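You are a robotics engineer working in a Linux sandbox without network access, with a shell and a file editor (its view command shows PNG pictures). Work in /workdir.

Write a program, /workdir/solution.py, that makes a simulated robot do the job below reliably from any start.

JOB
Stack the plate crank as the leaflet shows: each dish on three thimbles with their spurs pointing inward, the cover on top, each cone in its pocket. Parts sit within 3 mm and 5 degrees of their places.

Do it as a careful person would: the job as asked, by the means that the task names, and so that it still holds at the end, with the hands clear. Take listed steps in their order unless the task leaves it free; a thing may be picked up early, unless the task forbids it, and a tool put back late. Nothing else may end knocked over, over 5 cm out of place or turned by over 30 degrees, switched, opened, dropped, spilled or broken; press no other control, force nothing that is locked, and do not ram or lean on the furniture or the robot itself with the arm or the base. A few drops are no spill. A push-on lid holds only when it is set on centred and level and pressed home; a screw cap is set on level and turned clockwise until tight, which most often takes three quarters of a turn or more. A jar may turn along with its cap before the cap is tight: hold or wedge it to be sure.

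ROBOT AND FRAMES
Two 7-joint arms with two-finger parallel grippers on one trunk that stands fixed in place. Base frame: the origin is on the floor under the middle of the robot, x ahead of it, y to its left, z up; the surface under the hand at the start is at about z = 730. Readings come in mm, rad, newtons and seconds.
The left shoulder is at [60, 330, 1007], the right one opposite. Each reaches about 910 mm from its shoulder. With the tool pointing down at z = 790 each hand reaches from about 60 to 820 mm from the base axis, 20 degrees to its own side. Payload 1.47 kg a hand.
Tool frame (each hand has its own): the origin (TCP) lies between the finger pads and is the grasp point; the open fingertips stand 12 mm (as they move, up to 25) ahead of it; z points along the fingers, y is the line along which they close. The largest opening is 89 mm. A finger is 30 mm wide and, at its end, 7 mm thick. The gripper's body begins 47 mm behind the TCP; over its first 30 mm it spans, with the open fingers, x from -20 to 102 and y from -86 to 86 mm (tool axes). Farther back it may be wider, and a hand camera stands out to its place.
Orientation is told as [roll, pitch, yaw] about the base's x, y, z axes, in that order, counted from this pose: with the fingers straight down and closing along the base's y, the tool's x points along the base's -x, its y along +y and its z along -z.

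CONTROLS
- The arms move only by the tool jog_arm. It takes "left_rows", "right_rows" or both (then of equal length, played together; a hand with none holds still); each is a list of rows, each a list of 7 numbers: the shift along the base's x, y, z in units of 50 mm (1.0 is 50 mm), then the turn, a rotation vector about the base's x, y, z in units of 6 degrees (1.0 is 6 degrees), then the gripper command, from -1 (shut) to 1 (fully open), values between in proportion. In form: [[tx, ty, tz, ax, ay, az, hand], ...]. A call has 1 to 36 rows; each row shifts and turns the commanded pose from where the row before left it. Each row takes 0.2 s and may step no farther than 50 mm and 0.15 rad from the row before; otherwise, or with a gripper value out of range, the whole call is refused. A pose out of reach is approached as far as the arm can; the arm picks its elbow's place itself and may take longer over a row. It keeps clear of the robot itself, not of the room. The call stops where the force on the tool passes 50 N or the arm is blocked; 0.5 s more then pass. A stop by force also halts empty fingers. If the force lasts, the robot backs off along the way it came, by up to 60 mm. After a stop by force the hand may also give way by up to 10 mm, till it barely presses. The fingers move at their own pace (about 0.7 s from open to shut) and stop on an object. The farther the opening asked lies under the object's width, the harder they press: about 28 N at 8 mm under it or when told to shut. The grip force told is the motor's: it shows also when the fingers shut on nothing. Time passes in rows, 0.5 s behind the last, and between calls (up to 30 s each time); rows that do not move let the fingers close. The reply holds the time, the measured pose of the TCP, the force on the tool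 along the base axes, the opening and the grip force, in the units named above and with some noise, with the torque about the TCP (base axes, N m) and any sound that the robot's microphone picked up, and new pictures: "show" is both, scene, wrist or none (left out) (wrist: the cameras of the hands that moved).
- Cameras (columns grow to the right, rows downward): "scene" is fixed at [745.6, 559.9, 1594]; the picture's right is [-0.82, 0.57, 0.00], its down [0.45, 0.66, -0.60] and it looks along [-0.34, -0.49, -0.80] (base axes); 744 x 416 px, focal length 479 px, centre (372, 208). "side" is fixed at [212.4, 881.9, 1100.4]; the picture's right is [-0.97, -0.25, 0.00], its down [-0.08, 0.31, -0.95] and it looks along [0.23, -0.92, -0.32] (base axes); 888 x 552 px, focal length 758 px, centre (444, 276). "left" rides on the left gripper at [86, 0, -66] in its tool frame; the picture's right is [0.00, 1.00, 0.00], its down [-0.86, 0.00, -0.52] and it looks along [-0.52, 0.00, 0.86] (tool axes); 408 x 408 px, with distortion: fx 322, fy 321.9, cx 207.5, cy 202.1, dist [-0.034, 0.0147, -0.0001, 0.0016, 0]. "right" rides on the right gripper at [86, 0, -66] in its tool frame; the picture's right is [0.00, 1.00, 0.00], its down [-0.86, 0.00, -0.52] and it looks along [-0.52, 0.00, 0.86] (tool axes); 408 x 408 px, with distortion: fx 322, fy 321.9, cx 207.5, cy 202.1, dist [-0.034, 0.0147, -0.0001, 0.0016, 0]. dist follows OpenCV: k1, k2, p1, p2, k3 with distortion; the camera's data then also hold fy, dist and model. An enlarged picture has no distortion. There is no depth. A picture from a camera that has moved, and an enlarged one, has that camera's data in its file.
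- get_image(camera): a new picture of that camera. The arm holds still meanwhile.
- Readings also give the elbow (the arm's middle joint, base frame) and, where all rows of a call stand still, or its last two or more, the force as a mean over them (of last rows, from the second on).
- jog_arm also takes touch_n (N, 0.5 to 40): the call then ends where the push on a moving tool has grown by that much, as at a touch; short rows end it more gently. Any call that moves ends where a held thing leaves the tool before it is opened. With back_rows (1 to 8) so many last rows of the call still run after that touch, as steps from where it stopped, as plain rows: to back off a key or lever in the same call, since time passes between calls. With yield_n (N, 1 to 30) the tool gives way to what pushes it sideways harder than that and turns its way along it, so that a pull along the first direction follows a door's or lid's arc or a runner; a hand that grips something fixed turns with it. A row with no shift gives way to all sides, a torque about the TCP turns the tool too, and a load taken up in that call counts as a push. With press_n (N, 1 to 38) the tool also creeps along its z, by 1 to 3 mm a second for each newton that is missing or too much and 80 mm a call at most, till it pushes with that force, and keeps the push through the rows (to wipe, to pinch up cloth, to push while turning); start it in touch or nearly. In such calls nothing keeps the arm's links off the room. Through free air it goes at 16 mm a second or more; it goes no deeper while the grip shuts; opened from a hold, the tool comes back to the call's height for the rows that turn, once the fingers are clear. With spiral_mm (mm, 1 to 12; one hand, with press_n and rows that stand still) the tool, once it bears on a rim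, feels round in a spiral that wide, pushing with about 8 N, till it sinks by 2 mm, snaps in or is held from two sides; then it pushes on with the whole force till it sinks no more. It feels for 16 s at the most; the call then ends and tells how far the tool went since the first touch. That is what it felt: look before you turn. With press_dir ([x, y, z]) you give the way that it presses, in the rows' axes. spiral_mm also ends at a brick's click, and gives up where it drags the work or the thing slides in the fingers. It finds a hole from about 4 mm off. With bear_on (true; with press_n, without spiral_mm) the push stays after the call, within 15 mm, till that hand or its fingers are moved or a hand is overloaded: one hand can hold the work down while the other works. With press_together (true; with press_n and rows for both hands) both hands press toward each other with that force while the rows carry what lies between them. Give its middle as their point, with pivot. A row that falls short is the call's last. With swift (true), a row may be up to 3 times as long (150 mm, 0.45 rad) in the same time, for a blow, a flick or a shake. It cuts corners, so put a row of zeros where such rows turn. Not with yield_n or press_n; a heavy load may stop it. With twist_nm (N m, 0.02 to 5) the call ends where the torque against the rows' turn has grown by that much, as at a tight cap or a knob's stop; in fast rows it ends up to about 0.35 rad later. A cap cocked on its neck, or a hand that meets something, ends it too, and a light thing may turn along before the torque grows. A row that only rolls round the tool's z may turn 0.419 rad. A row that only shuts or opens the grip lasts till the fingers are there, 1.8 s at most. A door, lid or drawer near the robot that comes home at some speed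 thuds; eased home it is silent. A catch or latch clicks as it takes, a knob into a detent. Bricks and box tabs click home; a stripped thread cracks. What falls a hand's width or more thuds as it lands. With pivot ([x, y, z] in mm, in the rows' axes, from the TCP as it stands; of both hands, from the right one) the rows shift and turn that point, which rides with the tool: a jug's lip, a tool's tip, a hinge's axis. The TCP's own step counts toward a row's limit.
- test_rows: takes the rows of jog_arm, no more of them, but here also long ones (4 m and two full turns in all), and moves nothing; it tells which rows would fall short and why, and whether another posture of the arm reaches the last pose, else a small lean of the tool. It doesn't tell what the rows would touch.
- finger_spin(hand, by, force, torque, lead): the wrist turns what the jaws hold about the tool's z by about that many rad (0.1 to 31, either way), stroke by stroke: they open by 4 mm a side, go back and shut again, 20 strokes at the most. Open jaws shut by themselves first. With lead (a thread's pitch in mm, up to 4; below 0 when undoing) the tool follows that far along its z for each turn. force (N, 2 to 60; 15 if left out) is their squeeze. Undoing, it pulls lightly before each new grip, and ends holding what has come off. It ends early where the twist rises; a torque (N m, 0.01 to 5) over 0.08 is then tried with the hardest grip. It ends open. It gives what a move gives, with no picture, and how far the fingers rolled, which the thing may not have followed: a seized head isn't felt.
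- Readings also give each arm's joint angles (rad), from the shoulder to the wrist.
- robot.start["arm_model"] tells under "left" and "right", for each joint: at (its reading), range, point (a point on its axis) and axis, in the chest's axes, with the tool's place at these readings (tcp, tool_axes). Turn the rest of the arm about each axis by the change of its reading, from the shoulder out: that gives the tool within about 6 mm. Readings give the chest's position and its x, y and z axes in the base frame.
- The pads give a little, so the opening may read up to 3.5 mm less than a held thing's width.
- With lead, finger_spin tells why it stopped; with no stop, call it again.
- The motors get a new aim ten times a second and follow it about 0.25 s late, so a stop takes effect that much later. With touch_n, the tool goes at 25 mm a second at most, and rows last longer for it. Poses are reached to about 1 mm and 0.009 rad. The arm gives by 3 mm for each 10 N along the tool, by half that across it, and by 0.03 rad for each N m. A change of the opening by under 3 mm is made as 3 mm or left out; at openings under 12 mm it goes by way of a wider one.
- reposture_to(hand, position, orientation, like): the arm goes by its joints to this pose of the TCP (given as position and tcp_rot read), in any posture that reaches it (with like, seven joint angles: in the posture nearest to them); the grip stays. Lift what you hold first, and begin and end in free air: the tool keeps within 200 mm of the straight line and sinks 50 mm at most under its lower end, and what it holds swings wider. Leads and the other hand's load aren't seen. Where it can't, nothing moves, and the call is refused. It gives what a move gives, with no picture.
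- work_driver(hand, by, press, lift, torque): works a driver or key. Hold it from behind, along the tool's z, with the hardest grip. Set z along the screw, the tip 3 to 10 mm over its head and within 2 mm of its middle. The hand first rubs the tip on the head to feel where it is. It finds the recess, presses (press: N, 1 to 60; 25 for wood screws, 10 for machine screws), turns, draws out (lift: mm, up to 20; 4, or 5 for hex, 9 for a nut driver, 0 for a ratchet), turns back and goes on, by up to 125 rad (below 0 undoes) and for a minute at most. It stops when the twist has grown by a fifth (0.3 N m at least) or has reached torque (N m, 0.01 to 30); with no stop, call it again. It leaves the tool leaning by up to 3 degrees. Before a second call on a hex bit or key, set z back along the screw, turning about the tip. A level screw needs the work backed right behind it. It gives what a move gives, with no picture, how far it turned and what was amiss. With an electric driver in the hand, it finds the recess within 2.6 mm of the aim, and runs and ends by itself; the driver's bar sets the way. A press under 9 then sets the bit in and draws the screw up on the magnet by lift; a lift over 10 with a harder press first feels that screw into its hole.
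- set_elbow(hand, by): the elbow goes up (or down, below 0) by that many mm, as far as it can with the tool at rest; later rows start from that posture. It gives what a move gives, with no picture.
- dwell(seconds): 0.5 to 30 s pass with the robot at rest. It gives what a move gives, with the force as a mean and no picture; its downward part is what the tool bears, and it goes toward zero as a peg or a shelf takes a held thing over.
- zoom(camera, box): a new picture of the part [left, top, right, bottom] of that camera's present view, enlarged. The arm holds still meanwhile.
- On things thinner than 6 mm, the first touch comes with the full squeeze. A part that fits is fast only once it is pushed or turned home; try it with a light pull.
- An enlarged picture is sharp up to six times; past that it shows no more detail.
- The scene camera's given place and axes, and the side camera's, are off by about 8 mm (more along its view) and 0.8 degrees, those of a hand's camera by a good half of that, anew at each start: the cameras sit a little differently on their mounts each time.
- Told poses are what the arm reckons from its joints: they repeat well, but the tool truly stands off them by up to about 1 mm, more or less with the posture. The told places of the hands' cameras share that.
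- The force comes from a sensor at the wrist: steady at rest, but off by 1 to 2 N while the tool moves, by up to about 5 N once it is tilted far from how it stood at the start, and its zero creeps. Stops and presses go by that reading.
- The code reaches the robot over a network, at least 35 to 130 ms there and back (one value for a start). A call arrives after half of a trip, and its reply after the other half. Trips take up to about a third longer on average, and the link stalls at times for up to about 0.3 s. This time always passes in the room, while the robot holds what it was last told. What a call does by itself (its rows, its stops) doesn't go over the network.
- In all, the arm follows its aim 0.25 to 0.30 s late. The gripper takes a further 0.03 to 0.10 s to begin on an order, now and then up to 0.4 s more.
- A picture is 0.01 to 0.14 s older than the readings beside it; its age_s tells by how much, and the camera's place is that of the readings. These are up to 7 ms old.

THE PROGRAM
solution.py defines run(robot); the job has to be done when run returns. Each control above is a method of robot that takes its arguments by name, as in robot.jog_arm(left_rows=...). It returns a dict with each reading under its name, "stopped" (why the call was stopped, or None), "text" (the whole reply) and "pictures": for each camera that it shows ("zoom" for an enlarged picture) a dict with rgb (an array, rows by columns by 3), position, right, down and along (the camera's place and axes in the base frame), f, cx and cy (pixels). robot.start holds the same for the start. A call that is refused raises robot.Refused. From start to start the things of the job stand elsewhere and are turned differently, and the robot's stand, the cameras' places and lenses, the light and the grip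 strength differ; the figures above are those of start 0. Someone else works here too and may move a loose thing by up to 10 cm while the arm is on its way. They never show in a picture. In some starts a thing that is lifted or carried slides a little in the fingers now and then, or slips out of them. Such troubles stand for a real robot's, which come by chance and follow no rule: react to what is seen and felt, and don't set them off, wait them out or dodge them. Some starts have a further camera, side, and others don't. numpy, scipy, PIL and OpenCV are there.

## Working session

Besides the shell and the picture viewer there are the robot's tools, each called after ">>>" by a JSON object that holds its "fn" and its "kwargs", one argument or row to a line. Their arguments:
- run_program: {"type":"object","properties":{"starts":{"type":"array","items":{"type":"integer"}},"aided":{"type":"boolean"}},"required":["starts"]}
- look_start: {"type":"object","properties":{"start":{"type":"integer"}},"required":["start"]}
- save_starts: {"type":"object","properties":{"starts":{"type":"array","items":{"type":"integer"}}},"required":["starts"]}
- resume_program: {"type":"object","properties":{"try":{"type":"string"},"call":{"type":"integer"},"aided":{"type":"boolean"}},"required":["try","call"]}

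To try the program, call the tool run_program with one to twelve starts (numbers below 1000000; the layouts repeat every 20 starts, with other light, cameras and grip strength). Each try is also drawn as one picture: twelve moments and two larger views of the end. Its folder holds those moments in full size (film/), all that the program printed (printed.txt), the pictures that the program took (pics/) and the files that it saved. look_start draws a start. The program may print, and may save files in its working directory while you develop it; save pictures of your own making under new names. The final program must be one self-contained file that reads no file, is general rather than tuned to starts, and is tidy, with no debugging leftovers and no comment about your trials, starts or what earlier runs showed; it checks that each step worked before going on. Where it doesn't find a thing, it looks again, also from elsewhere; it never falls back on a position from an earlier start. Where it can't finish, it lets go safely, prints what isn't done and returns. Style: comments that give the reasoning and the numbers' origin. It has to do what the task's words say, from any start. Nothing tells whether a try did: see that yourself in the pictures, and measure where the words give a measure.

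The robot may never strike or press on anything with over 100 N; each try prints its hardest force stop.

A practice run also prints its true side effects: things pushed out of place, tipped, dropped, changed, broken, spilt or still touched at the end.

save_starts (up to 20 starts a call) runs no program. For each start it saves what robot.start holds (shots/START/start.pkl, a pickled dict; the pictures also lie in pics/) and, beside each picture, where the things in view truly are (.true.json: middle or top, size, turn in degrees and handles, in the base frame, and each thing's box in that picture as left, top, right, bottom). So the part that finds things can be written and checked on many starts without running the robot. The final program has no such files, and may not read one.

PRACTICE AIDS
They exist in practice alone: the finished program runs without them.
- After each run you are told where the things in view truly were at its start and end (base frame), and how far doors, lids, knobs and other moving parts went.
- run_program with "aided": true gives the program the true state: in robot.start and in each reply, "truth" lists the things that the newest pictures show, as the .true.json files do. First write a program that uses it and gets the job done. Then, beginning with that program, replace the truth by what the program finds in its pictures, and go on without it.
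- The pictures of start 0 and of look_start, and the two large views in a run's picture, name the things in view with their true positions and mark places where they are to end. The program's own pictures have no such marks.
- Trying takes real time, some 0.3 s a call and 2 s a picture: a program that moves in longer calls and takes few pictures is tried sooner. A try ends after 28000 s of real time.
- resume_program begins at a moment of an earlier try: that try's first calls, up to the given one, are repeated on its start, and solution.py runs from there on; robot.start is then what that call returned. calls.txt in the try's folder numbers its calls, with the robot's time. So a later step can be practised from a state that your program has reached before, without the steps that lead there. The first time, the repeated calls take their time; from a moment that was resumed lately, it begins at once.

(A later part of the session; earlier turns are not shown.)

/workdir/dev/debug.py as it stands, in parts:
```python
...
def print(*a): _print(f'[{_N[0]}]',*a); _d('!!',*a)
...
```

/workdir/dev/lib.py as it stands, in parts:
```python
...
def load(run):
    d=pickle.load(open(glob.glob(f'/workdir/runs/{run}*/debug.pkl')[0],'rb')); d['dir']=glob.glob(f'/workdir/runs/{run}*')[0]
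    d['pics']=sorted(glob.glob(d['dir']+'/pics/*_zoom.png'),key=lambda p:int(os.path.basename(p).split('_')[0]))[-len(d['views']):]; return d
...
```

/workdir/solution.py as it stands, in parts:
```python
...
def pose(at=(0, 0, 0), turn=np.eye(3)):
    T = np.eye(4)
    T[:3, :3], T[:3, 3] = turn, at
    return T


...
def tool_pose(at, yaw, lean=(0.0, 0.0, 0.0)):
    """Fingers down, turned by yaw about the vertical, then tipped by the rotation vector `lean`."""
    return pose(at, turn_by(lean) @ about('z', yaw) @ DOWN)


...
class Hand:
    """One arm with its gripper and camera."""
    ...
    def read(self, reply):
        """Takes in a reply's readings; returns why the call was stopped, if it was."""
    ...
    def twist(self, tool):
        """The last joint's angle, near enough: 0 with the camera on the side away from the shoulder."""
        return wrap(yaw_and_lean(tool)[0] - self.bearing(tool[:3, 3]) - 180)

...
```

>>> {"fn": "run_program", "kwargs": {
  "starts": [114,115,116,118,122,123],
  "aided": true
}}

```text
start 114: the program ran to its end; ended at 1114 s after 652 calls; force stops 0; side effects: none; picture: runs/039_start114/film.png
truly, at the start (base frame, mm): crank base middle [417.0, -35.0, 754.0], turned -90.0 degrees; kiln thimble middle [296.0, -151.0, 761.0], turned 172.0 degrees; kiln thimble middle [403.0, -201.0, 761.0], turned 132.0 degrees; kiln thimble middle [520.0, -203.0, 761.0], turned -40.0 degrees; glazed dish middle [340.0, 285.0, 750.0], turned -90.0 degrees; kiln thimble middle [372.0, -277.0, 761.0], turned -25.0 degrees; kiln thimble middle [512.0, -154.0, 761.0], turned -82.0 degrees; kiln thimble middle [478.0, -273.0, 761.0], turned 130.0 degrees; glazed dish middle [366.0, 152.0, 750.0], turned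 52.0 degrees; kiln thimble middle [328.0, -395.0, 761.0], turned -40.0 degrees; kiln thimble middle [613.0, -371.0, 761.0], turned 12.0 degrees; kiln thimble middle [417.0, -354.0, 761.0], turned -36.0 degrees; glazed dish middle [591.0, 79.0, 750.0], turned 95.0 degrees; kiln thimble middle [469.0, -412.0, 761.0], turned 56.0 degrees; kiln thimble middle [409.0, -430.0, 761.0], turned -36.0 degrees; kiln thimble middle [555.0, -367.0, 761.0], turned 95.0 degrees
truly, at the end (base frame, mm): crank base middle [367.0, -25.0, 754.0], turned -90.0 degrees; kiln thimble middle [357.0, -68.0, 777.0], turned -30.0 degrees; kiln thimble middle [431.0, -25.0, 777.0], turned 91.0 degrees; kiln thimble middle [357.0, -67.0, 807.0], turned -30.0 degrees; glazed dish middle [382.0, -26.0, 775.0], turned -167.0 degrees; kiln thimble middle [431.0, -25.0, 807.0], turned 90.0 degrees; kiln thimble middle [357.0, 17.0, 777.0], turned -150.0 degrees; kiln thimble middle [357.0, 17.0, 807.0], turned -150.0 degrees; glazed dish middle [382.0, -25.0, 805.0], turned -37.0 degrees; kiln thimble middle [431.0, -24.0, 837.0], turned 90.0 degrees; kiln thimble middle [358.0, 17.0, 867.0], turned -150.0 degrees; kiln thimble middle [358.0, -68.0, 837.0], turned -30.0 degrees; glazed dish middle [382.0, -25.0, 835.0], turned 65.0 degrees; kiln thimble middle [358.0, -68.0, 867.0], turned -30.0 degrees; kiln thimble middle [430.0, -24.0, 867.0], turned 90.0 degrees; kiln thimble middle [358.0, 17.0, 837.0], turned -150.0 degrees
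[24] Looking again: the base is not where it was seen.
[519] Trying again: the left hand ended 32 mm from its goal (stopped in row 4 (left hand): the held thing left the tool; the commanded pose is now the measured one).
[650] The crank is stacked.

start 115: the program ran to its end; ended at 1132 s after 628 calls; force stops 0; side effects: none; picture: runs/039_start115/film.png
truly, at the start (base frame, mm): crank base middle [467.0, -85.0, 754.0], turned -90.0 degrees; kiln thimble middle [352.0, -216.0, 761.0], turned -161.0 degrees; kiln thimble middle [491.0, -212.0, 761.0], turned 167.0 degrees; kiln thimble middle [561.0, -256.0, 761.0], turned 127.0 degrees; glazed dish middle [354.0, 234.0, 750.0], turned 82.0 degrees; kiln thimble middle [424.0, -206.0, 761.0], turned 90.0 degrees; kiln thimble middle [455.0, -324.0, 761.0], turned 143.0 degrees; kiln thimble middle [512.0, -327.0, 761.0], turned -50.0 degrees; glazed dish middle [515.0, 105.0, 750.0], turned -90.0 degrees; kiln thimble middle [508.0, -398.0, 761.0], turned -173.0 degrees; kiln thimble middle [582.0, -350.0, 761.0], turned 144.0 degrees; kiln thimble middle [643.0, -428.0, 761.0], turned -110.0 degrees; glazed dish middle [406.0, 97.0, 750.0], turned -89.0 degrees; kiln thimble middle [370.0, -452.0, 761.0], turned -167.0 degrees; kiln thimble middle [431.0, -478.0, 761.0], turned -9.0 degrees; kiln thimble middle [446.0, -422.0, 761.0], turned -3.0 degrees
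truly, at the end (base frame, mm): crank base middle [467.0, -85.0, 754.0], turned -90.0 degrees; kiln thimble middle [457.0, -42.0, 777.0], turned -150.0 degrees; kiln thimble middle [457.0, -127.0, 777.0], turned -30.0 degrees; kiln thimble middle [456.0, -126.0, 807.0], turned -30.0 degrees; glazed dish middle [481.0, -85.0, 775.0], turned 112.0 degrees; kiln thimble middle [531.0, -85.0, 777.0], turned 90.0 degrees; kiln thimble middle [530.0, -85.0, 807.0], turned 90.0 degrees; kiln thimble middle [457.0, -42.0, 807.0], turned -150.0 degrees; glazed dish middle [481.0, -84.0, 805.0], turned -45.0 degrees; kiln thimble middle [530.0, -84.0, 837.0], turned 90.0 degrees; kiln thimble middle [457.0, -127.0, 837.0], turned -29.0 degrees; kiln thimble middle [457.0, -127.0, 867.0], turned -30.0 degrees; glazed dish middle [481.0, -84.0, 835.0], turned 0.0 degrees; kiln thimble middle [530.0, -84.0, 867.0], turned 89.0 degrees; kiln thimble middle [457.0, -43.0, 867.0], turned -150.0 degrees; kiln thimble middle [457.0, -42.0, 837.0], turned -150.0 degrees
[626] The crank is stacked.

start 116: the program ran to its end; ended at 1123 s after 618 calls; force stops 0; side effects: none; picture: runs/039_start116/film.png
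truly, at the start (base frame, mm): crank base middle [391.0, 19.0, 754.0], turned 124.0 degrees; kiln thimble middle [270.0, -142.0, 761.0], turned 107.0 degrees; kiln thimble middle [360.0, -145.0, 761.0], turned 132.0 degrees; kiln thimble middle [434.0, -144.0, 761.0], turned 119.0 degrees; glazed dish middle [262.0, 407.0, 750.0], turned -78.0 degrees; kiln thimble middle [283.0, -213.0, 761.0], turned 106.0 degrees; kiln thimble middle [344.0, -221.0, 761.0], turned 113.0 degrees; kiln thimble middle [498.0, -153.0, 761.0], turned -117.0 degrees; glazed dish middle [424.0, 211.0, 750.0], turned -90.0 degrees; kiln thimble middle [283.0, -287.0, 761.0], turned 117.0 degrees; kiln thimble middle [334.0, -313.0, 761.0], turned -15.0 degrees; kiln thimble middle [409.0, -291.0, 761.0], turned 7.0 degrees; glazed dish middle [299.0, 211.0, 750.0], turned -90.0 degrees; kiln thimble middle [299.0, -380.0, 761.0], turned -133.0 degrees; kiln thimble middle [574.0, -281.0, 761.0], turned -105.0 degrees; kiln thimble middle [388.0, -368.0, 761.0], turned -15.0 degrees
truly, at the end (base frame, mm): crank base middle [391.0, 19.0, 754.0], turned 124.0 degrees; kiln thimble middle [423.0, -10.0, 777.0], turned 64.0 degrees; kiln thimble middle [375.0, 59.0, 777.0], turned -175.0 degrees; kiln thimble middle [339.0, -17.0, 777.0], turned -55.0 degrees; glazed dish middle [378.0, 11.0, 775.0], turned -134.0 degrees; kiln thimble middle [339.0, -16.0, 867.0], turned -55.0 degrees; kiln thimble middle [376.0, 60.0, 867.0], turned -176.0 degrees; kiln thimble middle [375.0, 60.0, 807.0], turned -176.0 degrees; glazed dish middle [379.0, 12.0, 805.0], turned -147.0 degrees; kiln thimble middle [339.0, -17.0, 807.0], turned -54.0 degrees; kiln thimble middle [375.0, 60.0, 837.0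], turned -175.0 degrees; kiln thimble middle [423.0, -10.0, 807.0], turned 64.0 degrees; glazed dish middle [378.0, 11.0, 835.0], turned -87.0 degrees; kiln thimble middle [423.0, -10.0, 837.0], turned 64.0 degrees; kiln thimble middle [423.0, -10.0, 867.0], turned 64.0 degrees; kiln thimble middle [339.0, -17.0, 837.0], turned -56.0 degrees
[286] Trying again: the right hand ended 13 mm from its goal (stopped in row 20 (right hand): the arm was blocked (forearm on something outside); the commanded pose is now the measured one).
[616] The crank is stacked.

start 118: the program ran to its end; ended at 1124 s after 613 calls; force stops 0; side effects: none; picture: runs/039_start118/film.png
truly, at the start (base frame, mm): crank base middle [516.0, 15.0, 754.0], turned -90.0 degrees; kiln thimble middle [397.0, 126.0, 761.0], turned 3.0 degrees; kiln thimble middle [518.0, -206.0, 761.0], turned 133.0 degrees; kiln thimble middle [415.0, -158.0, 761.0], turned 4.0 degrees; glazed dish middle [441.0, 357.0, 750.0], turned -19.0 degrees; kiln thimble middle [648.0, -107.0, 761.0], turned -66.0 degrees; kiln thimble middle [649.0, -8.0, 761.0], turned -77.0 degrees; kiln thimble middle [633.0, -222.0, 761.0], turned 58.0 degrees; glazed dish middle [686.0, 124.0, 750.0], turned 30.0 degrees; kiln thimble middle [410.0, -316.0, 761.0], turned -78.0 degrees; kiln thimble middle [457.0, -248.0, 761.0], turned 105.0 degrees; kiln thimble middle [616.0, -332.0, 761.0], turned 64.0 degrees; glazed dish middle [440.0, 205.0, 750.0], turned -90.0 degrees; kiln thimble middle [625.0, -387.0, 761.0], turned 174.0 degrees; kiln thimble middle [502.0, -365.0, 761.0], turned 115.0 degrees; kiln thimble middle [518.0, -265.0, 761.0], turned 46.0 degrees
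truly, at the end (base frame, mm): crank base middle [517.0, 15.0, 754.0], turned -90.0 degrees; kiln thimble middle [580.0, 15.0, 777.0], turned 90.0 degrees; kiln thimble middle [580.0, 15.0, 807.0], turned 90.0 degrees; kiln thimble middle [507.0, -27.0, 807.0], turned -30.0 degrees; glazed dish middle [531.0, 15.0, 775.0], turned -34.0 degrees; kiln thimble middle [507.0, 57.0, 777.0], turned -149.0 degrees; kiln thimble middle [507.0, -27.0, 777.0], turned -30.0 degrees; kiln thimble middle [506.0, 57.0, 807.0], turned -150.0 degrees; glazed dish middle [531.0, 15.0, 805.0], turned -45.0 degrees; kiln thimble middle [507.0, 57.0, 837.0], turned -150.0 degrees; kiln thimble middle [507.0, -27.0, 837.0], turned -30.0 degrees; kiln thimble middle [507.0, -27.0, 867.0], turned -30.0 degrees; glazed dish middle [531.0, 15.0, 835.0], turned -122.0 degrees; kiln thimble middle [507.0, 57.0, 867.0], turned -150.0 degrees; kiln thimble middle [580.0, 15.0, 867.0], turned 89.0 degrees; kiln thimble middle [580.0, 15.0, 837.0], turned 89.0 degrees
[95] STRESS 1 new ['thimble (640.3,-110.1,742.2) y25.7 t0.0'] gone []
[122] STRESS 2 new ['thimble (638.8,-110.9,742.1) y25.5 t0.0'] gone []
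[589] Trying again: the right hand ended 12 mm from its goal (out of reach).
[591] Trying again: the right hand ended 12 mm from its goal (out of reach).
[593] Trying again: the right hand ended 12 mm from its goal (out of reach).
[595] Trying again: the right hand ended 12 mm from its goal (out of reach).
[597] Trying again: the right hand ended 11 mm from its goal (out of reach).
[599] Trying again: the right hand ended 10 mm from its goal (out of reach).
[601] Trying again: the right hand ended 10 mm from its goal (out of reach).
[603] Trying again: the right hand ended 10 mm from its goal (out of reach).
[605] Trying again: the right hand ended 9 mm from its goal (out of reach).
[607] Trying again: the right hand ended 8 mm from its goal (out of reach).
[609] Trying again: the right hand ended 8 mm from its goal (out of reach).
[611] Trying again: the right hand ended 8 mm from its goal (out of reach).
[611] Stopping: too many tries have failed. Not done: purple cone

start 122: the program ran to its end; ended at 1373 s after 752 calls; force stops 0; side effects: none; picture: runs/039_start122/film.png
truly, at the start (base frame, mm): crank base middle [417.0, -185.0, 754.0], turned -90.0 degrees; kiln thimble middle [319.0, -329.0, 761.0], turned 140.0 degrees; kiln thimble middle [430.0, -365.0, 761.0], turned 27.0 degrees; kiln thimble middle [498.0, -370.0, 761.0], turned 96.0 degrees; glazed dish middle [285.0, 110.0, 750.0], turned 180.0 degrees; kiln thimble middle [327.0, -419.0, 761.0], turned 106.0 degrees; kiln thimble middle [405.0, -424.0, 761.0], turned 143.0 degrees; kiln thimble middle [478.0, -423.0, 761.0], turned 130.0 degrees; glazed dish middle [465.0, 5.0, 750.0], turned -90.0 degrees; kiln thimble middle [625.0, -480.0, 761.0], turned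 -79.0 degrees; kiln thimble middle [323.0, -556.0, 761.0], turned 140.0 degrees; kiln thimble middle [463.0, -492.0, 761.0], turned -158.0 degrees; glazed dish middle [340.0, 5.0, 750.0], turned -90.0 degrees; kiln thimble middle [588.0, -575.0, 761.0], turned -109.0 degrees; kiln thimble middle [330.0, -471.0, 761.0], turned 49.0 degrees; kiln thimble middle [452.0, -576.0, 761.0], turned 177.0 degrees
truly, at the end (base frame, mm): crank base middle [417.0, -185.0, 754.0], turned -90.0 degrees; kiln thimble middle [407.0, -227.0, 777.0], turned -30.0 degrees; kiln thimble middle [481.0, -185.0, 777.0], turned 90.0 degrees; kiln thimble middle [407.0, -142.0, 777.0], turned -150.0 degrees; glazed dish middle [432.0, -185.0, 775.0], turned 59.0 degrees; kiln thimble middle [407.0, -142.0, 807.0], turned -150.0 degrees; kiln thimble middle [407.0, -227.0, 807.0], turned -29.0 degrees; kiln thimble middle [481.0, -185.0, 807.0], turned 90.0 degrees; glazed dish middle [431.0, -185.0, 805.0], turned -76.0 degrees; kiln thimble middle [407.0, -142.0, 837.0], turned -150.0 degrees; kiln thimble middle [407.0, -227.0, 867.0], turned -29.0 degrees; kiln thimble middle [407.0, -227.0, 837.0], turned -30.0 degrees; glazed dish middle [431.0, -185.0, 835.0], turned -148.0 degrees; kiln thimble middle [408.0, -142.0, 867.0], turned -150.0 degrees; kiln thimble middle [481.0, -185.0, 837.0], turned 89.0 degrees; kiln thimble middle [481.0, -185.0, 867.0], turned 89.0 degrees
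[104] STRESS 1 new ['thimble (492.7,-359.1,773.5) y-175.6 t4.4'] gone []
[205] Trying again: the thimble isn't where it was seen.
[625] Trying again: the right hand ended 1 mm from its goal (stopped in row 2 (right hand): the held thing left the tool; the commanded pose is now the measured one).
[750] The crank is stacked.

start 123: the program ran to its end; ended at 1141 s after 631 calls; force stops 0; side effects: none; picture: runs/039_start123/film.png
truly, at the start (base frame, mm): crank base middle [454.0, -104.0, 754.0], turned -7.0 degrees; kiln thimble middle [355.0, -343.0, 761.0], turned 145.0 degrees; kiln thimble middle [374.0, -284.0, 761.0], turned 82.0 degrees; kiln thimble middle [597.0, -171.0, 761.0], turned -117.0 degrees; glazed dish middle [382.0, 233.0, 750.0], turned 90.0 degrees; kiln thimble middle [406.0, -359.0, 761.0], turned -7.0 degrees; kiln thimble middle [476.0, -363.0, 761.0], turned 12.0 degrees; kiln thimble middle [535.0, -302.0, 761.0], turned 143.0 degrees; glazed dish middle [524.0, 59.0, 750.0], turned -91.0 degrees; kiln thimble middle [374.0, -436.0, 761.0], turned 116.0 degrees; kiln thimble middle [506.0, -439.0, 761.0], turned 172.0 degrees; kiln thimble middle [627.0, -540.0, 761.0], turned 152.0 degrees; glazed dish middle [399.0, 62.0, 750.0], turned -91.0 degrees; kiln thimble middle [556.0, -435.0, 761.0], turned 161.0 degrees; kiln thimble middle [662.0, -460.0, 761.0], turned -104.0 degrees; kiln thimble middle [340.0, -515.0, 761.0], turned 163.0 degrees
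truly, at the end (base frame, mm): crank base middle [433.0, -167.0, 754.0], turned -7.0 degrees; kiln thimble middle [474.0, -183.0, 807.0], turned 54.0 degrees; kiln thimble middle [474.0, -183.0, 777.0], turned 51.0 degrees; kiln thimble middle [442.0, -104.0, 777.0], turned 172.0 degrees; glazed dish middle [435.0, -153.0, 775.0], turned -156.0 degrees; kiln thimble middle [442.0, -105.0, 807.0], turned 173.0 degrees; kiln thimble middle [390.0, -172.0, 807.0], turned -68.0 degrees; kiln thimble middle [390.0, -172.0, 777.0], turned -67.0 degrees; glazed dish middle [435.0, -153.0, 805.0], turned -67.0 degrees; kiln thimble middle [474.0, -182.0, 837.0], turned 52.0 degrees; kiln thimble middle [442.0, -105.0, 837.0], turned 172.0 degrees; kiln thimble middle [389.0, -171.0, 867.0], turned -67.0 degrees; glazed dish middle [435.0, -153.0, 835.0], turned -38.0 degrees; kiln thimble middle [390.0, -172.0, 837.0], turned -67.0 degrees; kiln thimble middle [442.0, -104.0, 867.0], turned 173.0 degrees; kiln thimble middle [475.0, -182.0, 867.0], turned 52.0 degrees
[35] Looking again: the views of the base disagree.
[629] The crank is stacked.
```

```bash
cd /workdir; awk -F'[][ ]' '$2>=570 && $2<=600' runs/039_start118/debug.txt | cut -c1-260 | grep -v "n27\|propped\|measure_stack"; echo; sed -n 575,595p runs/039_start118/calls.txt; echo; awk -F'[][ ]' '$2>=270 && $2<=300' runs/039_start116/debug.txt | cut -c1-260 | grep -v "n27\|propped\|measure_stack";  sed -n 275,292p runs/039_start116/calls.txt
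```

```text
[573 1072s]   measure_held v130 yellow cone q0.70 (446.3,15.7,804.1) y179.9 t0.4 d(-0.5,0.3,-0.9|-0.4,0.6,0.2) n1
[574 1074s]   fingers 0 21.1 [1.  0.7 0.2]
[575 1076s]   feel False d(0.3,0.1,-0.2|-0.1,0.1,0.2) [1.1 0.6 0.2] 21.1
[576 1079s] STOP stopped in row 10 (right hand): the force on the tool changed by as much as was asked; the commanded pose now lies on the row's line, as far along as the tool got [([437.0, 16.3, 794.0], 21.1)]
[576 1079s]   feel True d(-0.3,0.4,3.1|-0.1,0.1,0.0) [1.2 0.7 0.6] 21.1
[576 1079s]   eased yellow cone d(-0.3,0.4,0.6|-0.1,0.1,0.0)
[577 1080s]   fingers 31 31.7 [1.1 0.7 0.5]
[579 1081s]   misfit v131 yellow cone q0.80 (446.3,15.5,758.2) y178.6 t0.1 d(-0.6,0.4,0.4|-0.0,0.1,-0.9) n1
[587 1092s]   misfit v132 cover q0.72 (531.6,14.3,877.5) y-60.8 t0.1 d(0.3,-0.0,0.1|0.1,-0.3,-0.3) n1
[587 1092s] stock 0s 
[588 1092s] plan purple cone (751.1,-330.4,730.4) y101.0 t0.1 right cost 11.8 to (445.3,-28.5,758.0) y179.8 t0.0 L22/22 w21 az-16 lean-22 at[ 9. -0. 36.] tw 84/125 0.6s
[589 1100s] !! Trying again: the right hand ended 12 mm from its goal (out of reach).
[590 1100s] plan purple cone (751.1,-330.4,730.4) y101.0 t0.1 right cost 11.8 to (445.3,-28.5,758.0) y179.8 t0.0 L22/22 w21 az-16 lean-22 at[ 9. -0. 36.] tw 84/125 0.7s
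[591 1101s] !! Trying again: the right hand ended 12 mm from its goal (out of reach).
[592 1101s] plan purple cone (751.1,-330.4,730.4) y101.0 t0.1 right cost 11.8 to (445.3,-28.5,758.0) y179.8 t0.0 L22/22 w21 az-16 lean-22 at[ 9. -0. 36.] tw 84/125 0.8s
[593 1103s] !! Trying again: the right hand ended 12 mm from its goal (out of reach).
[594 1103s] plan purple cone (751.1,-330.4,730.4) y101.0 t0.1 right cost 11.8 to (445.3,-28.5,758.0) y179.8 t0.0 L22/22 w21 az-16 lean-22 at[ 9. -0. 36.] tw 84/125 0.7s
[595 1105s] !! Trying again: the right hand ended 12 mm from its goal (out of reach).
[596 1105s] plan purple cone (751.1,-330.4,730.4) y101.0 t0.1 right cost 11.8 to (445.3,-28.5,758.0) y179.8 t0.0 L22/22 w21 az-16 lean-22 at[ 9. -0. 36.] tw 84/125 0.8s
[597 1106s] !! Trying again: the right hand ended 11 mm from its goal (out of reach).
[598 1106s] plan purple cone (751.1,-330.4,730.4) y101.0 t0.1 right cost 11.8 to (445.3,-28.5,758.0) y179.8 t0.0 L22/22 w21 az-16 lean-22 at[ 9. -0. 36.] tw 84/125 0.8s
[599 1108s] !! Trying again: the right hand ended 10 mm from its goal (out of reach).
[600 1108s] plan purple cone (751.1,-330.4,730.4) y101.0 t0.1 right cost 11.8 to (445.3,-28.5,758.0) y179.8 t0.0 L22/22 w21 az-16 lean-22 at[ 9. -0. 36.] tw 84/125 0.7s

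575 1076.1 s jog_arm
576 1078.7 s jog_arm
577 1079.8 s jog_arm
578 1080.8 s jog_arm
579 1080.9 s zoom
580 1082.9 s jog_arm
581 1087.9 s jog_arm
582 1088.0 s zoom
583 1089.1 s set_elbow
584 1090.5 s jog_arm
585 1090.6 s zoom
586 1092.3 s jog_arm
587 1092.4 s zoom
588 1095.5 s test_rows
589 1099.6 s jog_arm
590 1100.4 s test_rows
591 1101.2 s jog_arm
592 1102.1 s test_rows
593 1103.0 s jog_arm
594 1103.8 s test_rows
595 1104.6 s jog_arm

[271 495s]   measure_held v62 green dish q0.68 (376.9,10.0,842.3) y154.3 t0.4 d(-0.8,-0.3,-0.5|0.0,0.2,-0.0) n1
[272 496s]   fingers 0 7.2 [ 0.3 -0.1 -0.3]
[273 498s]   feel False d(0.4,-0.3,-0.3|0.3,-0.0,0.2) [ 0.2  0.1 -0.7] 7.2
[274 503s]   feel False d(0.2,0.4,-0.5|0.2,-0.1,0.0) [ 0.  -0.3  0.1] 7.2
[275 504s]   fingers 18 18.4 [ 0.1 -0.1  0.2]
[277 505s]   misfit v63 green dish q0.78 (378.1,10.7,797.3) y154.4 t0.5 d(-0.0,1.3,-0.7|0.4,-0.1,-0.0) n1
[284 513s]   misfit v64 green dish q0.78 (378.3,9.7,796.3) y154.0 t0.2 d(0.2,0.4,-0.0|-0.1,0.1,0.0) n1
[284 513s] stock 9s pink dish [298. 211. 741.], cover [573. 357. 742.], yellow cone [ 502. -295.  742.], purple cone [ 557. -191.  743.], thimble [ 292. -372.  743.], thimble [ 332. -320.  743.], thimble [ 291. -210.  742.], thimble [ 351. -218.  743.], thimbl
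[285 513s] plan thimble (331.7,-319.8,742.6) y74.5 t0.0 right cost 0.5 to (373.4,67.9,818.0) y-85.8 t0.0 L0/0 w22 az45 lean0 at[ 0.  0. 37.] tw 117/-93 0.0s
[286 529s] STOP stopped in row 20 (right hand): the arm was blocked (forearm on something outside); the commanded pose is now the measured one [([331.8, -307.2, 968.9], 36.7)]
[286 529s] !! Trying again: the right hand ended 13 mm from its goal (stopped in row 20 (right hand): the arm was blocked (forearm on something outside); the commanded pose is now the measured one).
[287 529s] plan thimble (331.7,-319.8,742.6) y74.5 t0.0 right cost 0.5 to (373.4,67.9,818.0) y-85.8 t0.0 L0/0 w22 az45 lean0 at[ 0.  0. 37.] tw 117/-93 0.0s
[292 535s]   sight v67 thimble q0.78 (330.2,-322.2,742.6) y74.5 t0.0 d(-1.5,-2.4,0.6|0.0,0.0,-0.1) n18
[294 540s]   feel False d(-0.5,-0.2,0.7|0.1,-0.2,-0.0) [-0.1 -0.2  0.1] 36.7
[295 541s]   fingers 0 21.6 [ 0.1 -0.2  0. ]
[300 550s]   measure_held v68 thimble q0.56 (371.8,69.3,862.4) y-86.1 t0.3 d(-1.1,-0.2,0.4|0.1,-0.0,0.4) n1
275 504.0 s jog_arm
276 505.1 s jog_arm
277 505.2 s zoom
278 507.0 s jog_arm
279 509.7 s jog_arm
280 509.9 s zoom
281 511.3 s jog_arm
282 511.5 s zoom
283 513.0 s jog_arm
284 513.1 s zoom
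285 524.1 s test_rows
286 528.8 s jog_arm
287 528.9 s test_rows
288 530.8 s set_elbow
289 531.9 s jog_arm
290 533.0 s set_elbow
291 534.6 s jog_arm
292 534.9 s zoom
```

```bash
cd /workdir; ls runs/039_start116/film; grep -l "blocked" runs/*/printed.txt runs/*/debug.txt; grep -h "blocked" runs/*/debug.txt | cut -c1-250; python3 - <<'EOF'
import pickle,numpy as np
s=pickle.load(open('shots/16/start.pkl','rb'))
for k in ('left','right'):
    m=s['arm_model'][k]; print(k); 
    for kk,v in m.items(): print(' ',kk,np.round(v,2).tolist())
EOF
```

```text
00_0s.png
01_42s.png
02_82s.png
03_108s.png
04_171s.png
05_242s.png
06_343s.png
07_483s.png
08_691s.png
09_841s.png
10_992s.png
11_1123s.png
runs/019_start58/printed.txt
runs/020_start58/printed.txt
runs/037_start105/printed.txt
runs/039_start116/printed.txt
runs/019_start58/debug.txt
runs/037_start105/debug.txt
runs/039_start116/debug.txt
[257 398s] STOP stopped in row 4 (right hand): the arm was blocked (forearm on something outside); the commanded pose is now the measured one [([401.9, -317.9, 826.5], 36.9)]
[257 398s] !! Trying again: the right hand ended 3 mm from its goal (stopped in row 4 (right hand): the arm was blocked (forearm on something outside); the commanded pose is now the measured one).
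[261 404s] STOP stopped in row 2 (right hand): the arm was blocked (forearm on something outside); the commanded pose is now the measured one [([405.2, -316.6, 823.6], 36.9)]
[261 404s] !! Trying again: the right hand ended 8 mm from its goal (stopped in row 2 (right hand): the arm was blocked (forearm on something outside); the commanded pose is now the measured one).
[1413 2636s] STOP stopped in row 9 (left hand): the arm was blocked (arm near the robot's body); the commanded pose is now the measured one [([249.3, 308.1, 970.3], 88.8)]
[1413 2636s] !! Trying again: the left hand ended 38 mm from its goal (stopped in row 9 (left hand): the arm was blocked (arm near the robot's body); the commanded pose is now the measured one).
[286 529s] STOP stopped in row 20 (right hand): the arm was blocked (forearm on something outside); the commanded pose is now the measured one [([331.8, -307.2, 968.9], 36.7)]
[286 529s] !! Trying again: the right hand ended 13 mm from its goal (stopped in row 20 (right hand): the arm was blocked (forearm on something outside); the commanded pose is now the measured one).
left
  at [-0.54, -0.11, 0.32, 2.05, 0.04, 1.19, 2.91]
  range [[-3.05, 3.05], [-2.02, 2.06], [-3.05, 3.05], [-0.05, 3.16], [-3.05, 3.05], [-1.66, 3.11], [-3.05, 3.05]]
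  point [[60.0, 330.0, 0.0], [60.0, 330.0, 0.0], [33.7, 314.1, 291.4], [84.7, 325.4, 296.6], [422.8, 403.5, 243.0], [422.8, 403.5, 243.0], [496.7, 421.2, 146.0]]
  axis [[0.0, 0.0, -1.0], [-0.52, 0.86, 0.0], [0.09, 0.05, -0.99], [-0.22, 0.98, 0.03], [-0.9, -0.22, 0.37], [-0.23, 0.97, 0.0], [-0.0, -0.0, 1.0]]Traceback (most recent call last):
  File "<stdin>", line 5, in <module>
    return _wrapfunc(a, 'round', decimals=decimals, out=out)
    return _wrapit(obj, method, *args, **kwds)
    result = getattr(arr, method)(*args, **kwds)
numpy._core._exceptions._UFuncOutputCastingError: Cannot cast ufunc 'multiply' output from dtype('float64') to dtype('bool') with casting rule 'same_kind'
```

View /workdir/runs/039_start116/film.png

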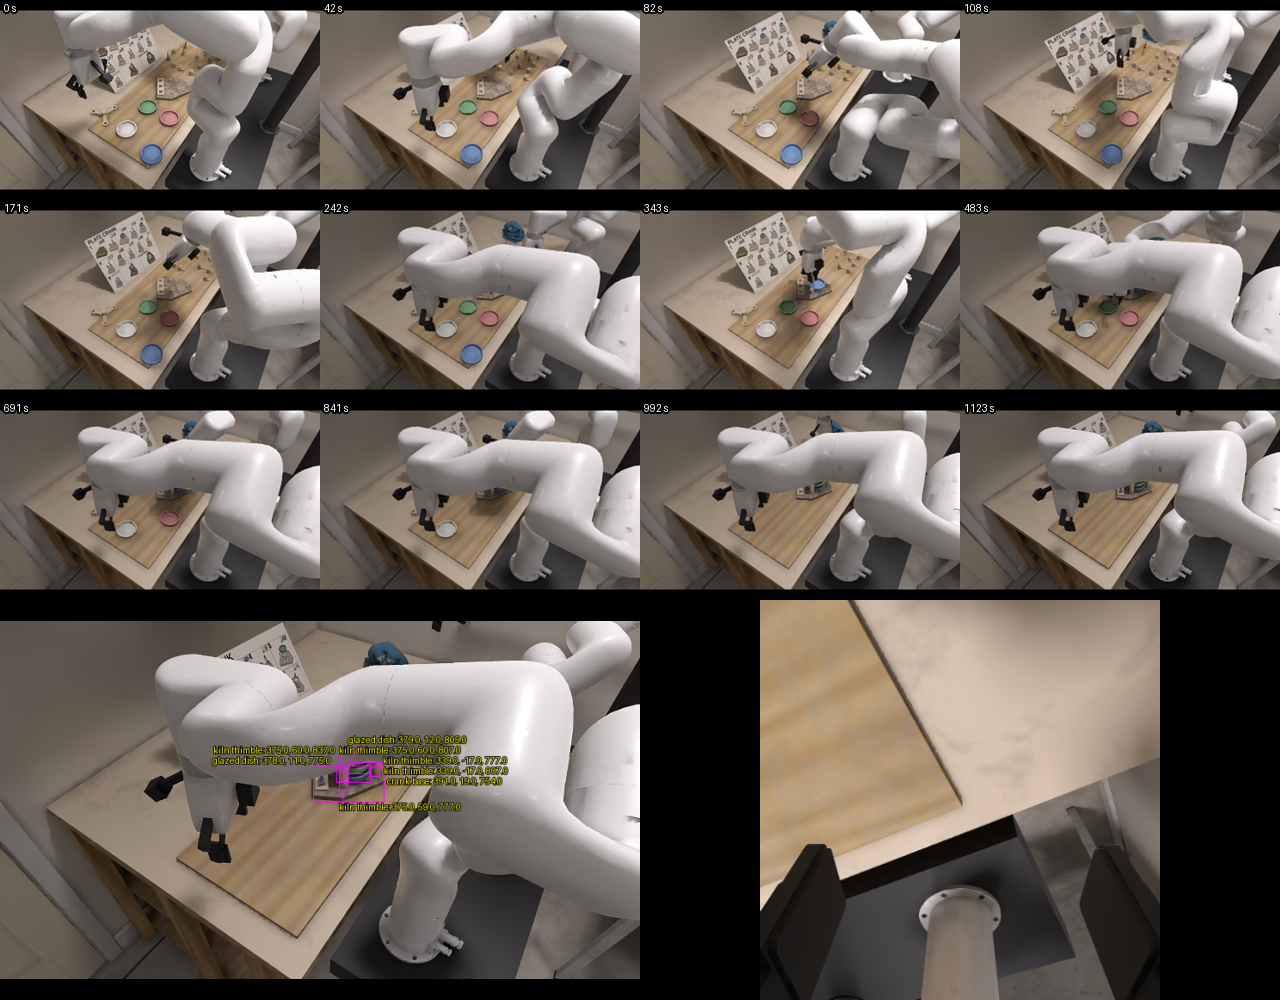

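```bash
cd /workdir; cat dev/mkres.py | head -30; python3 - <<'EOF'
import pickle,numpy as np
s=pickle.load(open('shots/16/start.pkl','rb'))
for k in ('right',):
    m=s['arm_model'][k]; print(k); 
    for kk,v in m.items(): print(' ',kk,v)
EOF
cp solution.py /tmp/stress_build.py
cat > /tmp/probe.py <<'EOF'

import pickle
def _st(r,s): print(np.round(r[s+'_position']),'elbow',np.round(r[s+'_elbow']),np.round(np.degrees(r[s+'_joint angles'])),r['stopped'])
def mkhand(robot,side):
    r=robot.dwell(seconds=0.5); h=Hand.__new__(Hand); h.robot=robot; h.side=side; h.sign=1 if side=='left' else -1
    h.shoulder=np.array([60,330*h.sign,1007.]); h.offset=np.zeros(3); h.command=1.0; h.read(r); h.aim=h.pose; _st(r,side); return h
def run(robot):
    h=mkhand(robot,'right')
    goal=tool_pose((331.7,-319.8,h.pose[2,3]),74.5+45+180)
    print('twist',h.twist(h.pose),h.twist(goal))
    rows=h.rows([goal]); print(len(rows))
    for k in range(0,len(rows),3):
        r=robot.jog_arm(right_rows=rows[k:k+3]); _st(r,'right')
EOF
cat src/*.py /tmp/probe.py > solution.py
```

```text
# usage: mkres.py run call body.py : builds a solution that starts with the hands' calibration of that run
import pickle,glob,sys,numpy as np
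run,call,body=sys.argv[1],int(sys.argv[2]),sys.argv[3]
d=pickle.load(open(glob.glob(f'/workdir/runs/{run}*/debug.pkl')[0],'rb'))
src=''.join(open(f).read() for f in sorted(glob.glob('/workdir/src/*.py')))+open('/workdir/dev/debug.py').read()
cal={}
for v in d['views']: cal[v['side']]={k:np.asarray(v[k]).tolist() for k in('mount','told_mount','offset','cast')}
st=pickle.load(open(glob.glob('/workdir/shots/1/start.pkl')[0],'rb'))
src+=f'''
CAL={cal}
THINGS={[(k,c,p.tolist()) for k,c,p in d['things']]}
ARM={ {s:{'point':np.asarray(st['arm_model'][s]['point']).tolist()} for s in ('left','right')} }
def resumed(robot):
    r=_Robot(robot); st=dict(robot.jog_arm(right_rows=[[0]*6+[GRIP['right']]],left_rows=[[0]*6+[GRIP['left']]],show='wrist')); st['arm_model']=ARM; r.start=st
    j=Job(r)
    for h in (j.right,j.left):
        c=CAL[h.side]; h.mount,h.told_mount,h.cast=np.array(c['mount']),np.array(c['told_mount']),np.array(c['cast']); h.shift(np.array(c['offset'])); h.mount_doubt=1.; h.command=GRIP[h.side]
    for k,c,p in THINGS:
        t=Thing(k,np.array(p),c)
        if k in('board','leaflet','base'): setattr(j.bench,k,t)
        elif t.pose[2,3]>750: j.bench.stacked.append(t)
        else: j.bench.loose.append(t)
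    return j
def run(robot):
    try: body(resumed(robot))
    finally:
        j=_JOB[0]; open('debug.txt','w').write('\\n'.join(_OUT)+'\\n')
        pickle.dump(dict(log=_LOG,views=_VIEWS,things=[(t.kind,t.colour,t.pose) for t in [j.bench.board]+j.bench.standing() if t]),open('debug.pkl','wb'))
'''+open(body).read()
open('/workdir/solution.py','w').write(src)
right
  at [0.49428, 0.15795, 0.22148, 1.64427, -0.0363, 1.34408, -2.42217]
  range [[-3.05433, 3.05433], [-2.02458, 2.05949], [-3.05433, 3.05433], [-0.05236, 3.15905], [-3.05433, 3.05433], [-1.65806, 3.10669], [-3.05433, 3.05433]]
  point [[60.0, -330.0, 0.0], [60.0, -330.0, 0.0], [100.6, -308.1, 289.4], [139.6, -274.0, 281.3], [405.2, -44.2, 279.5], [405.2, -44.2, 279.5], [462.2, 5.8, 182.5]]
  axis [[0.0, 0.0, 1.0], [-0.4744, 0.8803, 0.0], [0.1384, 0.0746, 0.9876], [-0.6538, 0.7559, 0.0345], [0.7317, 0.6432, -0.2255], [-0.6603, 0.751, -0.0008], [0.0, -0.0011, -1.0]]
  slides [False, False, False, False, False, False, False]
  tcp [462.2, 5.7, 32.7]
  tool_axes [[-1.0, -0.0018, 0.0], [-0.0018, 1.0, -0.0011], [0.0, -0.0011, -1.0]]
```

>>> {"fn": "resume_program", "kwargs": {
  "try": "runs/039_start116",
  "call": 284
}}

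```text
start 116: the program ran to its end; ended at 525 s after 8 calls; force stops 0; side effects: none; picture: runs/040_start116/film.png
truly, at the start (base frame, mm): crank base middle [391.0, 19.0, 754.0], turned 124.0 degrees; kiln thimble middle [270.0, -142.0, 761.0], turned 107.0 degrees; kiln thimble middle [360.0, -145.0, 761.0], turned 132.0 degrees; kiln thimble middle [434.0, -144.0, 761.0], turned 119.0 degrees; glazed dish middle [262.0, 407.0, 750.0], turned -78.0 degrees; kiln thimble middle [283.0, -213.0, 761.0], turned 106.0 degrees; kiln thimble middle [344.0, -221.0, 761.0], turned 113.0 degrees; kiln thimble middle [498.0, -153.0, 761.0], turned -117.0 degrees; glazed dish middle [424.0, 211.0, 750.0], turned -90.0 degrees; kiln thimble middle [283.0, -287.0, 761.0], turned 117.0 degrees; kiln thimble middle [334.0, -313.0, 761.0], turned -15.0 degrees; kiln thimble middle [409.0, -291.0, 761.0], turned 7.0 degrees; glazed dish middle [299.0, 211.0, 750.0], turned -90.0 degrees; kiln thimble middle [299.0, -380.0, 761.0], turned -133.0 degrees; kiln thimble middle [574.0, -281.0, 761.0], turned -105.0 degrees; kiln thimble middle [388.0, -368.0, 761.0], turned -15.0 degrees
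truly, at the end (base frame, mm): crank base middle [391.0, 19.0, 754.0], turned 124.0 degrees; kiln thimble middle [422.0, -10.0, 777.0], turned 64.0 degrees; kiln thimble middle [375.0, 59.0, 777.0], turned -175.0 degrees; kiln thimble middle [339.0, -17.0, 777.0], turned -55.0 degrees; glazed dish middle [378.0, 11.0, 775.0], turned -134.0 degrees; kiln thimble middle [283.0, -213.0, 761.0], turned 106.0 degrees; kiln thimble middle [344.0, -221.0, 761.0], turned 113.0 degrees; kiln thimble middle [375.0, 59.0, 807.0], turned -175.0 degrees; glazed dish middle [379.0, 11.0, 805.0], turned -147.0 degrees; kiln thimble middle [339.0, -17.0, 807.0], turned -54.0 degrees; kiln thimble middle [334.0, -313.0, 761.0], turned -15.0 degrees; kiln thimble middle [422.0, -10.0, 807.0], turned 64.0 degrees; glazed dish middle [299.0, 211.0, 750.0], turned -90.0 degrees; kiln thimble middle [299.0, -380.0, 761.0], turned -133.0 degrees; kiln thimble middle [574.0, -281.0, 761.0], turned -105.0 degrees; kiln thimble middle [388.0, -368.0, 761.0], turned -15.0 degrees
[347. 114. 968.] elbow [  77. -262. 1296.] [-79.  -4. 145. 119. -35.  50.  87.] None
twist -56.976560174106226 117.35004551996474
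20
[343.  45. 967.] elbow [  89. -331. 1303.] [-83.   9. 147. 130. -37.  51.  62.] None
[341. -22. 968.] elbow [ 100. -404. 1293.] [-84.  23. 143. 138. -40.  56.  36.] None
[339. -90. 967.] elbow [ 103. -477. 1262.] [-86.  38. 140. 145. -43.  63.  12.] None
[ 336. -159.  968.] elbow [  95. -540. 1215.] [-90.  53. 137. 149. -45.  74. -13.] None
[ 335. -227.  968.] elbow [  77. -584. 1161.] [-94.  66. 134. 149. -47.  85. -36.] None
[ 331. -295.  968.] elbow [  52. -606. 1117.] [-100.   75.  132.  148.  -48.   96.  -58.] None
[ 331. -309.  970.] elbow [  47. -610. 1108.] [-101.   77.  132.  147.  -48.   99.  -63.] stopped in row 2 (right hand): the arm was blocked (forearm on something outside); the commanded pose is now the measured one
```

```bash
cd /workdir; cat > /tmp/probe.py <<'EOF'

def _st(r,s): print(np.round(r[s+'_position']),np.round(np.degrees(r[s+'_tcp_rot'])),'elbow',np.round(r[s+'_elbow']),np.round(np.degrees(r[s+'_joint angles'])),r['stopped'],r['time_s'])
def mkhand(robot,side):
    r=robot.dwell(seconds=0.5); h=Hand.__new__(Hand); h.robot=robot; h.side=side; h.sign=1 if side=='left' else -1
    h.shoulder=np.array([60,330*h.sign,1007.]); h.offset=np.zeros(3); h.command=1.0; h.read(r); h.aim=h.pose; _st(r,side); return h,r
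def run(robot):
    mkhand(robot,'left')
    h,r=mkhand(robot,'right')
    r=robot.set_elbow(hand='right',by=400); _st(r,'right')
EOF
cat src/*.py /tmp/probe.py > solution.py
```

```text
(no output)
```

>>> {"fn": "resume_program", "kwargs": {
  "try": "runs/039_start118",
  "call": 589
}}

```text
start 118: the program ran to its end; ended at 1103 s after 3 calls; force stops 0; side effects: none; picture: runs/041_start118/film.png
truly, at the start (base frame, mm): crank base middle [516.0, 15.0, 754.0], turned -90.0 degrees; kiln thimble middle [397.0, 126.0, 761.0], turned 3.0 degrees; kiln thimble middle [518.0, -206.0, 761.0], turned 133.0 degrees; kiln thimble middle [415.0, -158.0, 761.0], turned 4.0 degrees; glazed dish middle [441.0, 357.0, 750.0], turned -19.0 degrees; kiln thimble middle [648.0, -107.0, 761.0], turned -66.0 degrees; kiln thimble middle [649.0, -8.0, 761.0], turned -77.0 degrees; kiln thimble middle [633.0, -222.0, 761.0], turned 58.0 degrees; glazed dish middle [686.0, 124.0, 750.0], turned 30.0 degrees; kiln thimble middle [410.0, -316.0, 761.0], turned -78.0 degrees; kiln thimble middle [457.0, -248.0, 761.0], turned 105.0 degrees; kiln thimble middle [616.0, -332.0, 761.0], turned 64.0 degrees; glazed dish middle [440.0, 205.0, 750.0], turned -90.0 degrees; kiln thimble middle [625.0, -387.0, 761.0], turned 174.0 degrees; kiln thimble middle [502.0, -365.0, 761.0], turned 115.0 degrees; kiln thimble middle [518.0, -265.0, 761.0], turned 46.0 degrees
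truly, at the end (base frame, mm): crank base middle [517.0, 15.0, 754.0], turned -90.0 degrees; kiln thimble middle [580.0, 15.0, 777.0], turned 90.0 degrees; kiln thimble middle [580.0, 15.0, 807.0], turned 90.0 degrees; kiln thimble middle [507.0, -27.0, 807.0], turned -30.0 degrees; glazed dish middle [531.0, 15.0, 775.0], turned -34.0 degrees; kiln thimble middle [507.0, 57.0, 777.0], turned -149.0 degrees; kiln thimble middle [507.0, -27.0, 777.0], turned -30.0 degrees; kiln thimble middle [506.0, 57.0, 807.0], turned -150.0 degrees; glazed dish middle [531.0, 15.0, 805.0], turned -45.0 degrees; kiln thimble middle [507.0, 57.0, 837.0], turned -150.0 degrees; kiln thimble middle [507.0, -27.0, 837.0], turned -30.0 degrees; kiln thimble middle [507.0, -27.0, 867.0], turned -30.0 degrees; glazed dish middle [531.0, 15.0, 835.0], turned -122.0 degrees; kiln thimble middle [507.0, 57.0, 867.0], turned -150.0 degrees; kiln thimble middle [580.0, 15.0, 867.0], turned 89.0 degrees; kiln thimble middle [580.0, 15.0, 837.0], turned 89.0 degrees
[ 350.  470. 1000.] [  -0.    0. -154.] elbow [ -76.  449. 1243.] [ 30. -45. -43. 138. -29.  79.  28.] None 1100.7
[ 740. -312.  970.] [  2. -21. -98.] elbow [ 341. -283. 1092.] [  6.  64.  17.  21. -37. 102. -74.] None 1101.8
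[ 740. -312.  970.] [  2. -21. -98.] elbow [ 341. -283. 1092.] [  6.  64.  17.  21. -37. 102. -74.] None 1103.0
```

>>> {"fn": "resume_program", "kwargs": {
  "try": "runs/038_start121",
  "call": 205
}}

```text
start 121: the program ran to its end; ended at 352 s after 3 calls; force stops 0; side effects: none; picture: runs/042_start121/film.png
truly, at the start (base frame, mm): crank base middle [376.0, 40.0, 754.0], turned 93.0 degrees; kiln thimble middle [245.0, -158.0, 761.0], turned 15.0 degrees; kiln thimble middle [383.0, -91.0, 761.0], turned -19.0 degrees; kiln thimble middle [266.0, -88.0, 761.0], turned 95.0 degrees; glazed dish middle [267.0, 408.0, 750.0], turned 108.0 degrees; kiln thimble middle [297.0, -219.0, 761.0], turned 39.0 degrees; kiln thimble middle [355.0, -224.0, 761.0], turned 143.0 degrees; kiln thimble middle [458.0, -222.0, 761.0], turned 43.0 degrees; glazed dish middle [415.0, 205.0, 750.0], turned -90.0 degrees; kiln thimble middle [277.0, -293.0, 761.0], turned 117.0 degrees; kiln thimble middle [366.0, -317.0, 761.0], turned 118.0 degrees; kiln thimble middle [475.0, -372.0, 761.0], turned 77.0 degrees; glazed dish middle [290.0, 205.0, 750.0], turned -90.0 degrees; kiln thimble middle [567.0, -304.0, 761.0], turned 158.0 degrees; kiln thimble middle [280.0, -383.0, 761.0], turned 134.0 degrees; kiln thimble middle [557.0, -389.0, 761.0], turned 78.0 degrees
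truly, at the end (base frame, mm): crank base middle [376.0, 40.0, 754.0], turned 92.0 degrees; kiln thimble middle [245.0, -158.0, 761.0], turned 16.0 degrees; kiln thimble middle [312.0, 37.0, 777.0], turned -88.0 degrees; kiln thimble middle [388.0, -2.0, 777.0], turned 33.0 degrees; glazed dish middle [267.0, 408.0, 750.0], turned 108.0 degrees; kiln thimble middle [384.0, 82.0, 777.0], turned 153.0 degrees; kiln thimble middle [355.0, -224.0, 761.0], turned 143.0 degrees; kiln thimble middle [458.0, -222.0, 761.0], turned 43.0 degrees; glazed dish middle [415.0, 205.0, 750.0], turned -90.0 degrees; kiln thimble middle [277.0, -293.0, 761.0], turned 117.0 degrees; kiln thimble middle [366.0, -317.0, 761.0], turned 118.0 degrees; kiln thimble middle [475.0, -372.0, 761.0], turned 77.0 degrees; glazed dish middle [290.0, 205.0, 750.0], turned -90.0 degrees; kiln thimble middle [567.0, -304.0, 761.0], turned 158.0 degrees; kiln thimble middle [280.0, -383.0, 761.0], turned 134.0 degrees; kiln thimble middle [557.0, -389.0, 761.0], turned 78.0 degrees
[233. 429. 805.] [   0.    0. -120.] elbow [ -50.  194. 1248.] [-44. -45.  24. 181.  24.  44.  15.] None 349.4
[ 350. -470. 1000.] [  0.   0. 154.] elbow [ -77. -449. 1243.] [-150.   45.  137.  138.  -29.   79.   29.] None 350.6
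[ 350. -470.  999.] [  0.   0. 154.] elbow [ -70. -391. 1268.] [-166.   37.  148.  139.  -19.   74.   19.] None 351.8
```

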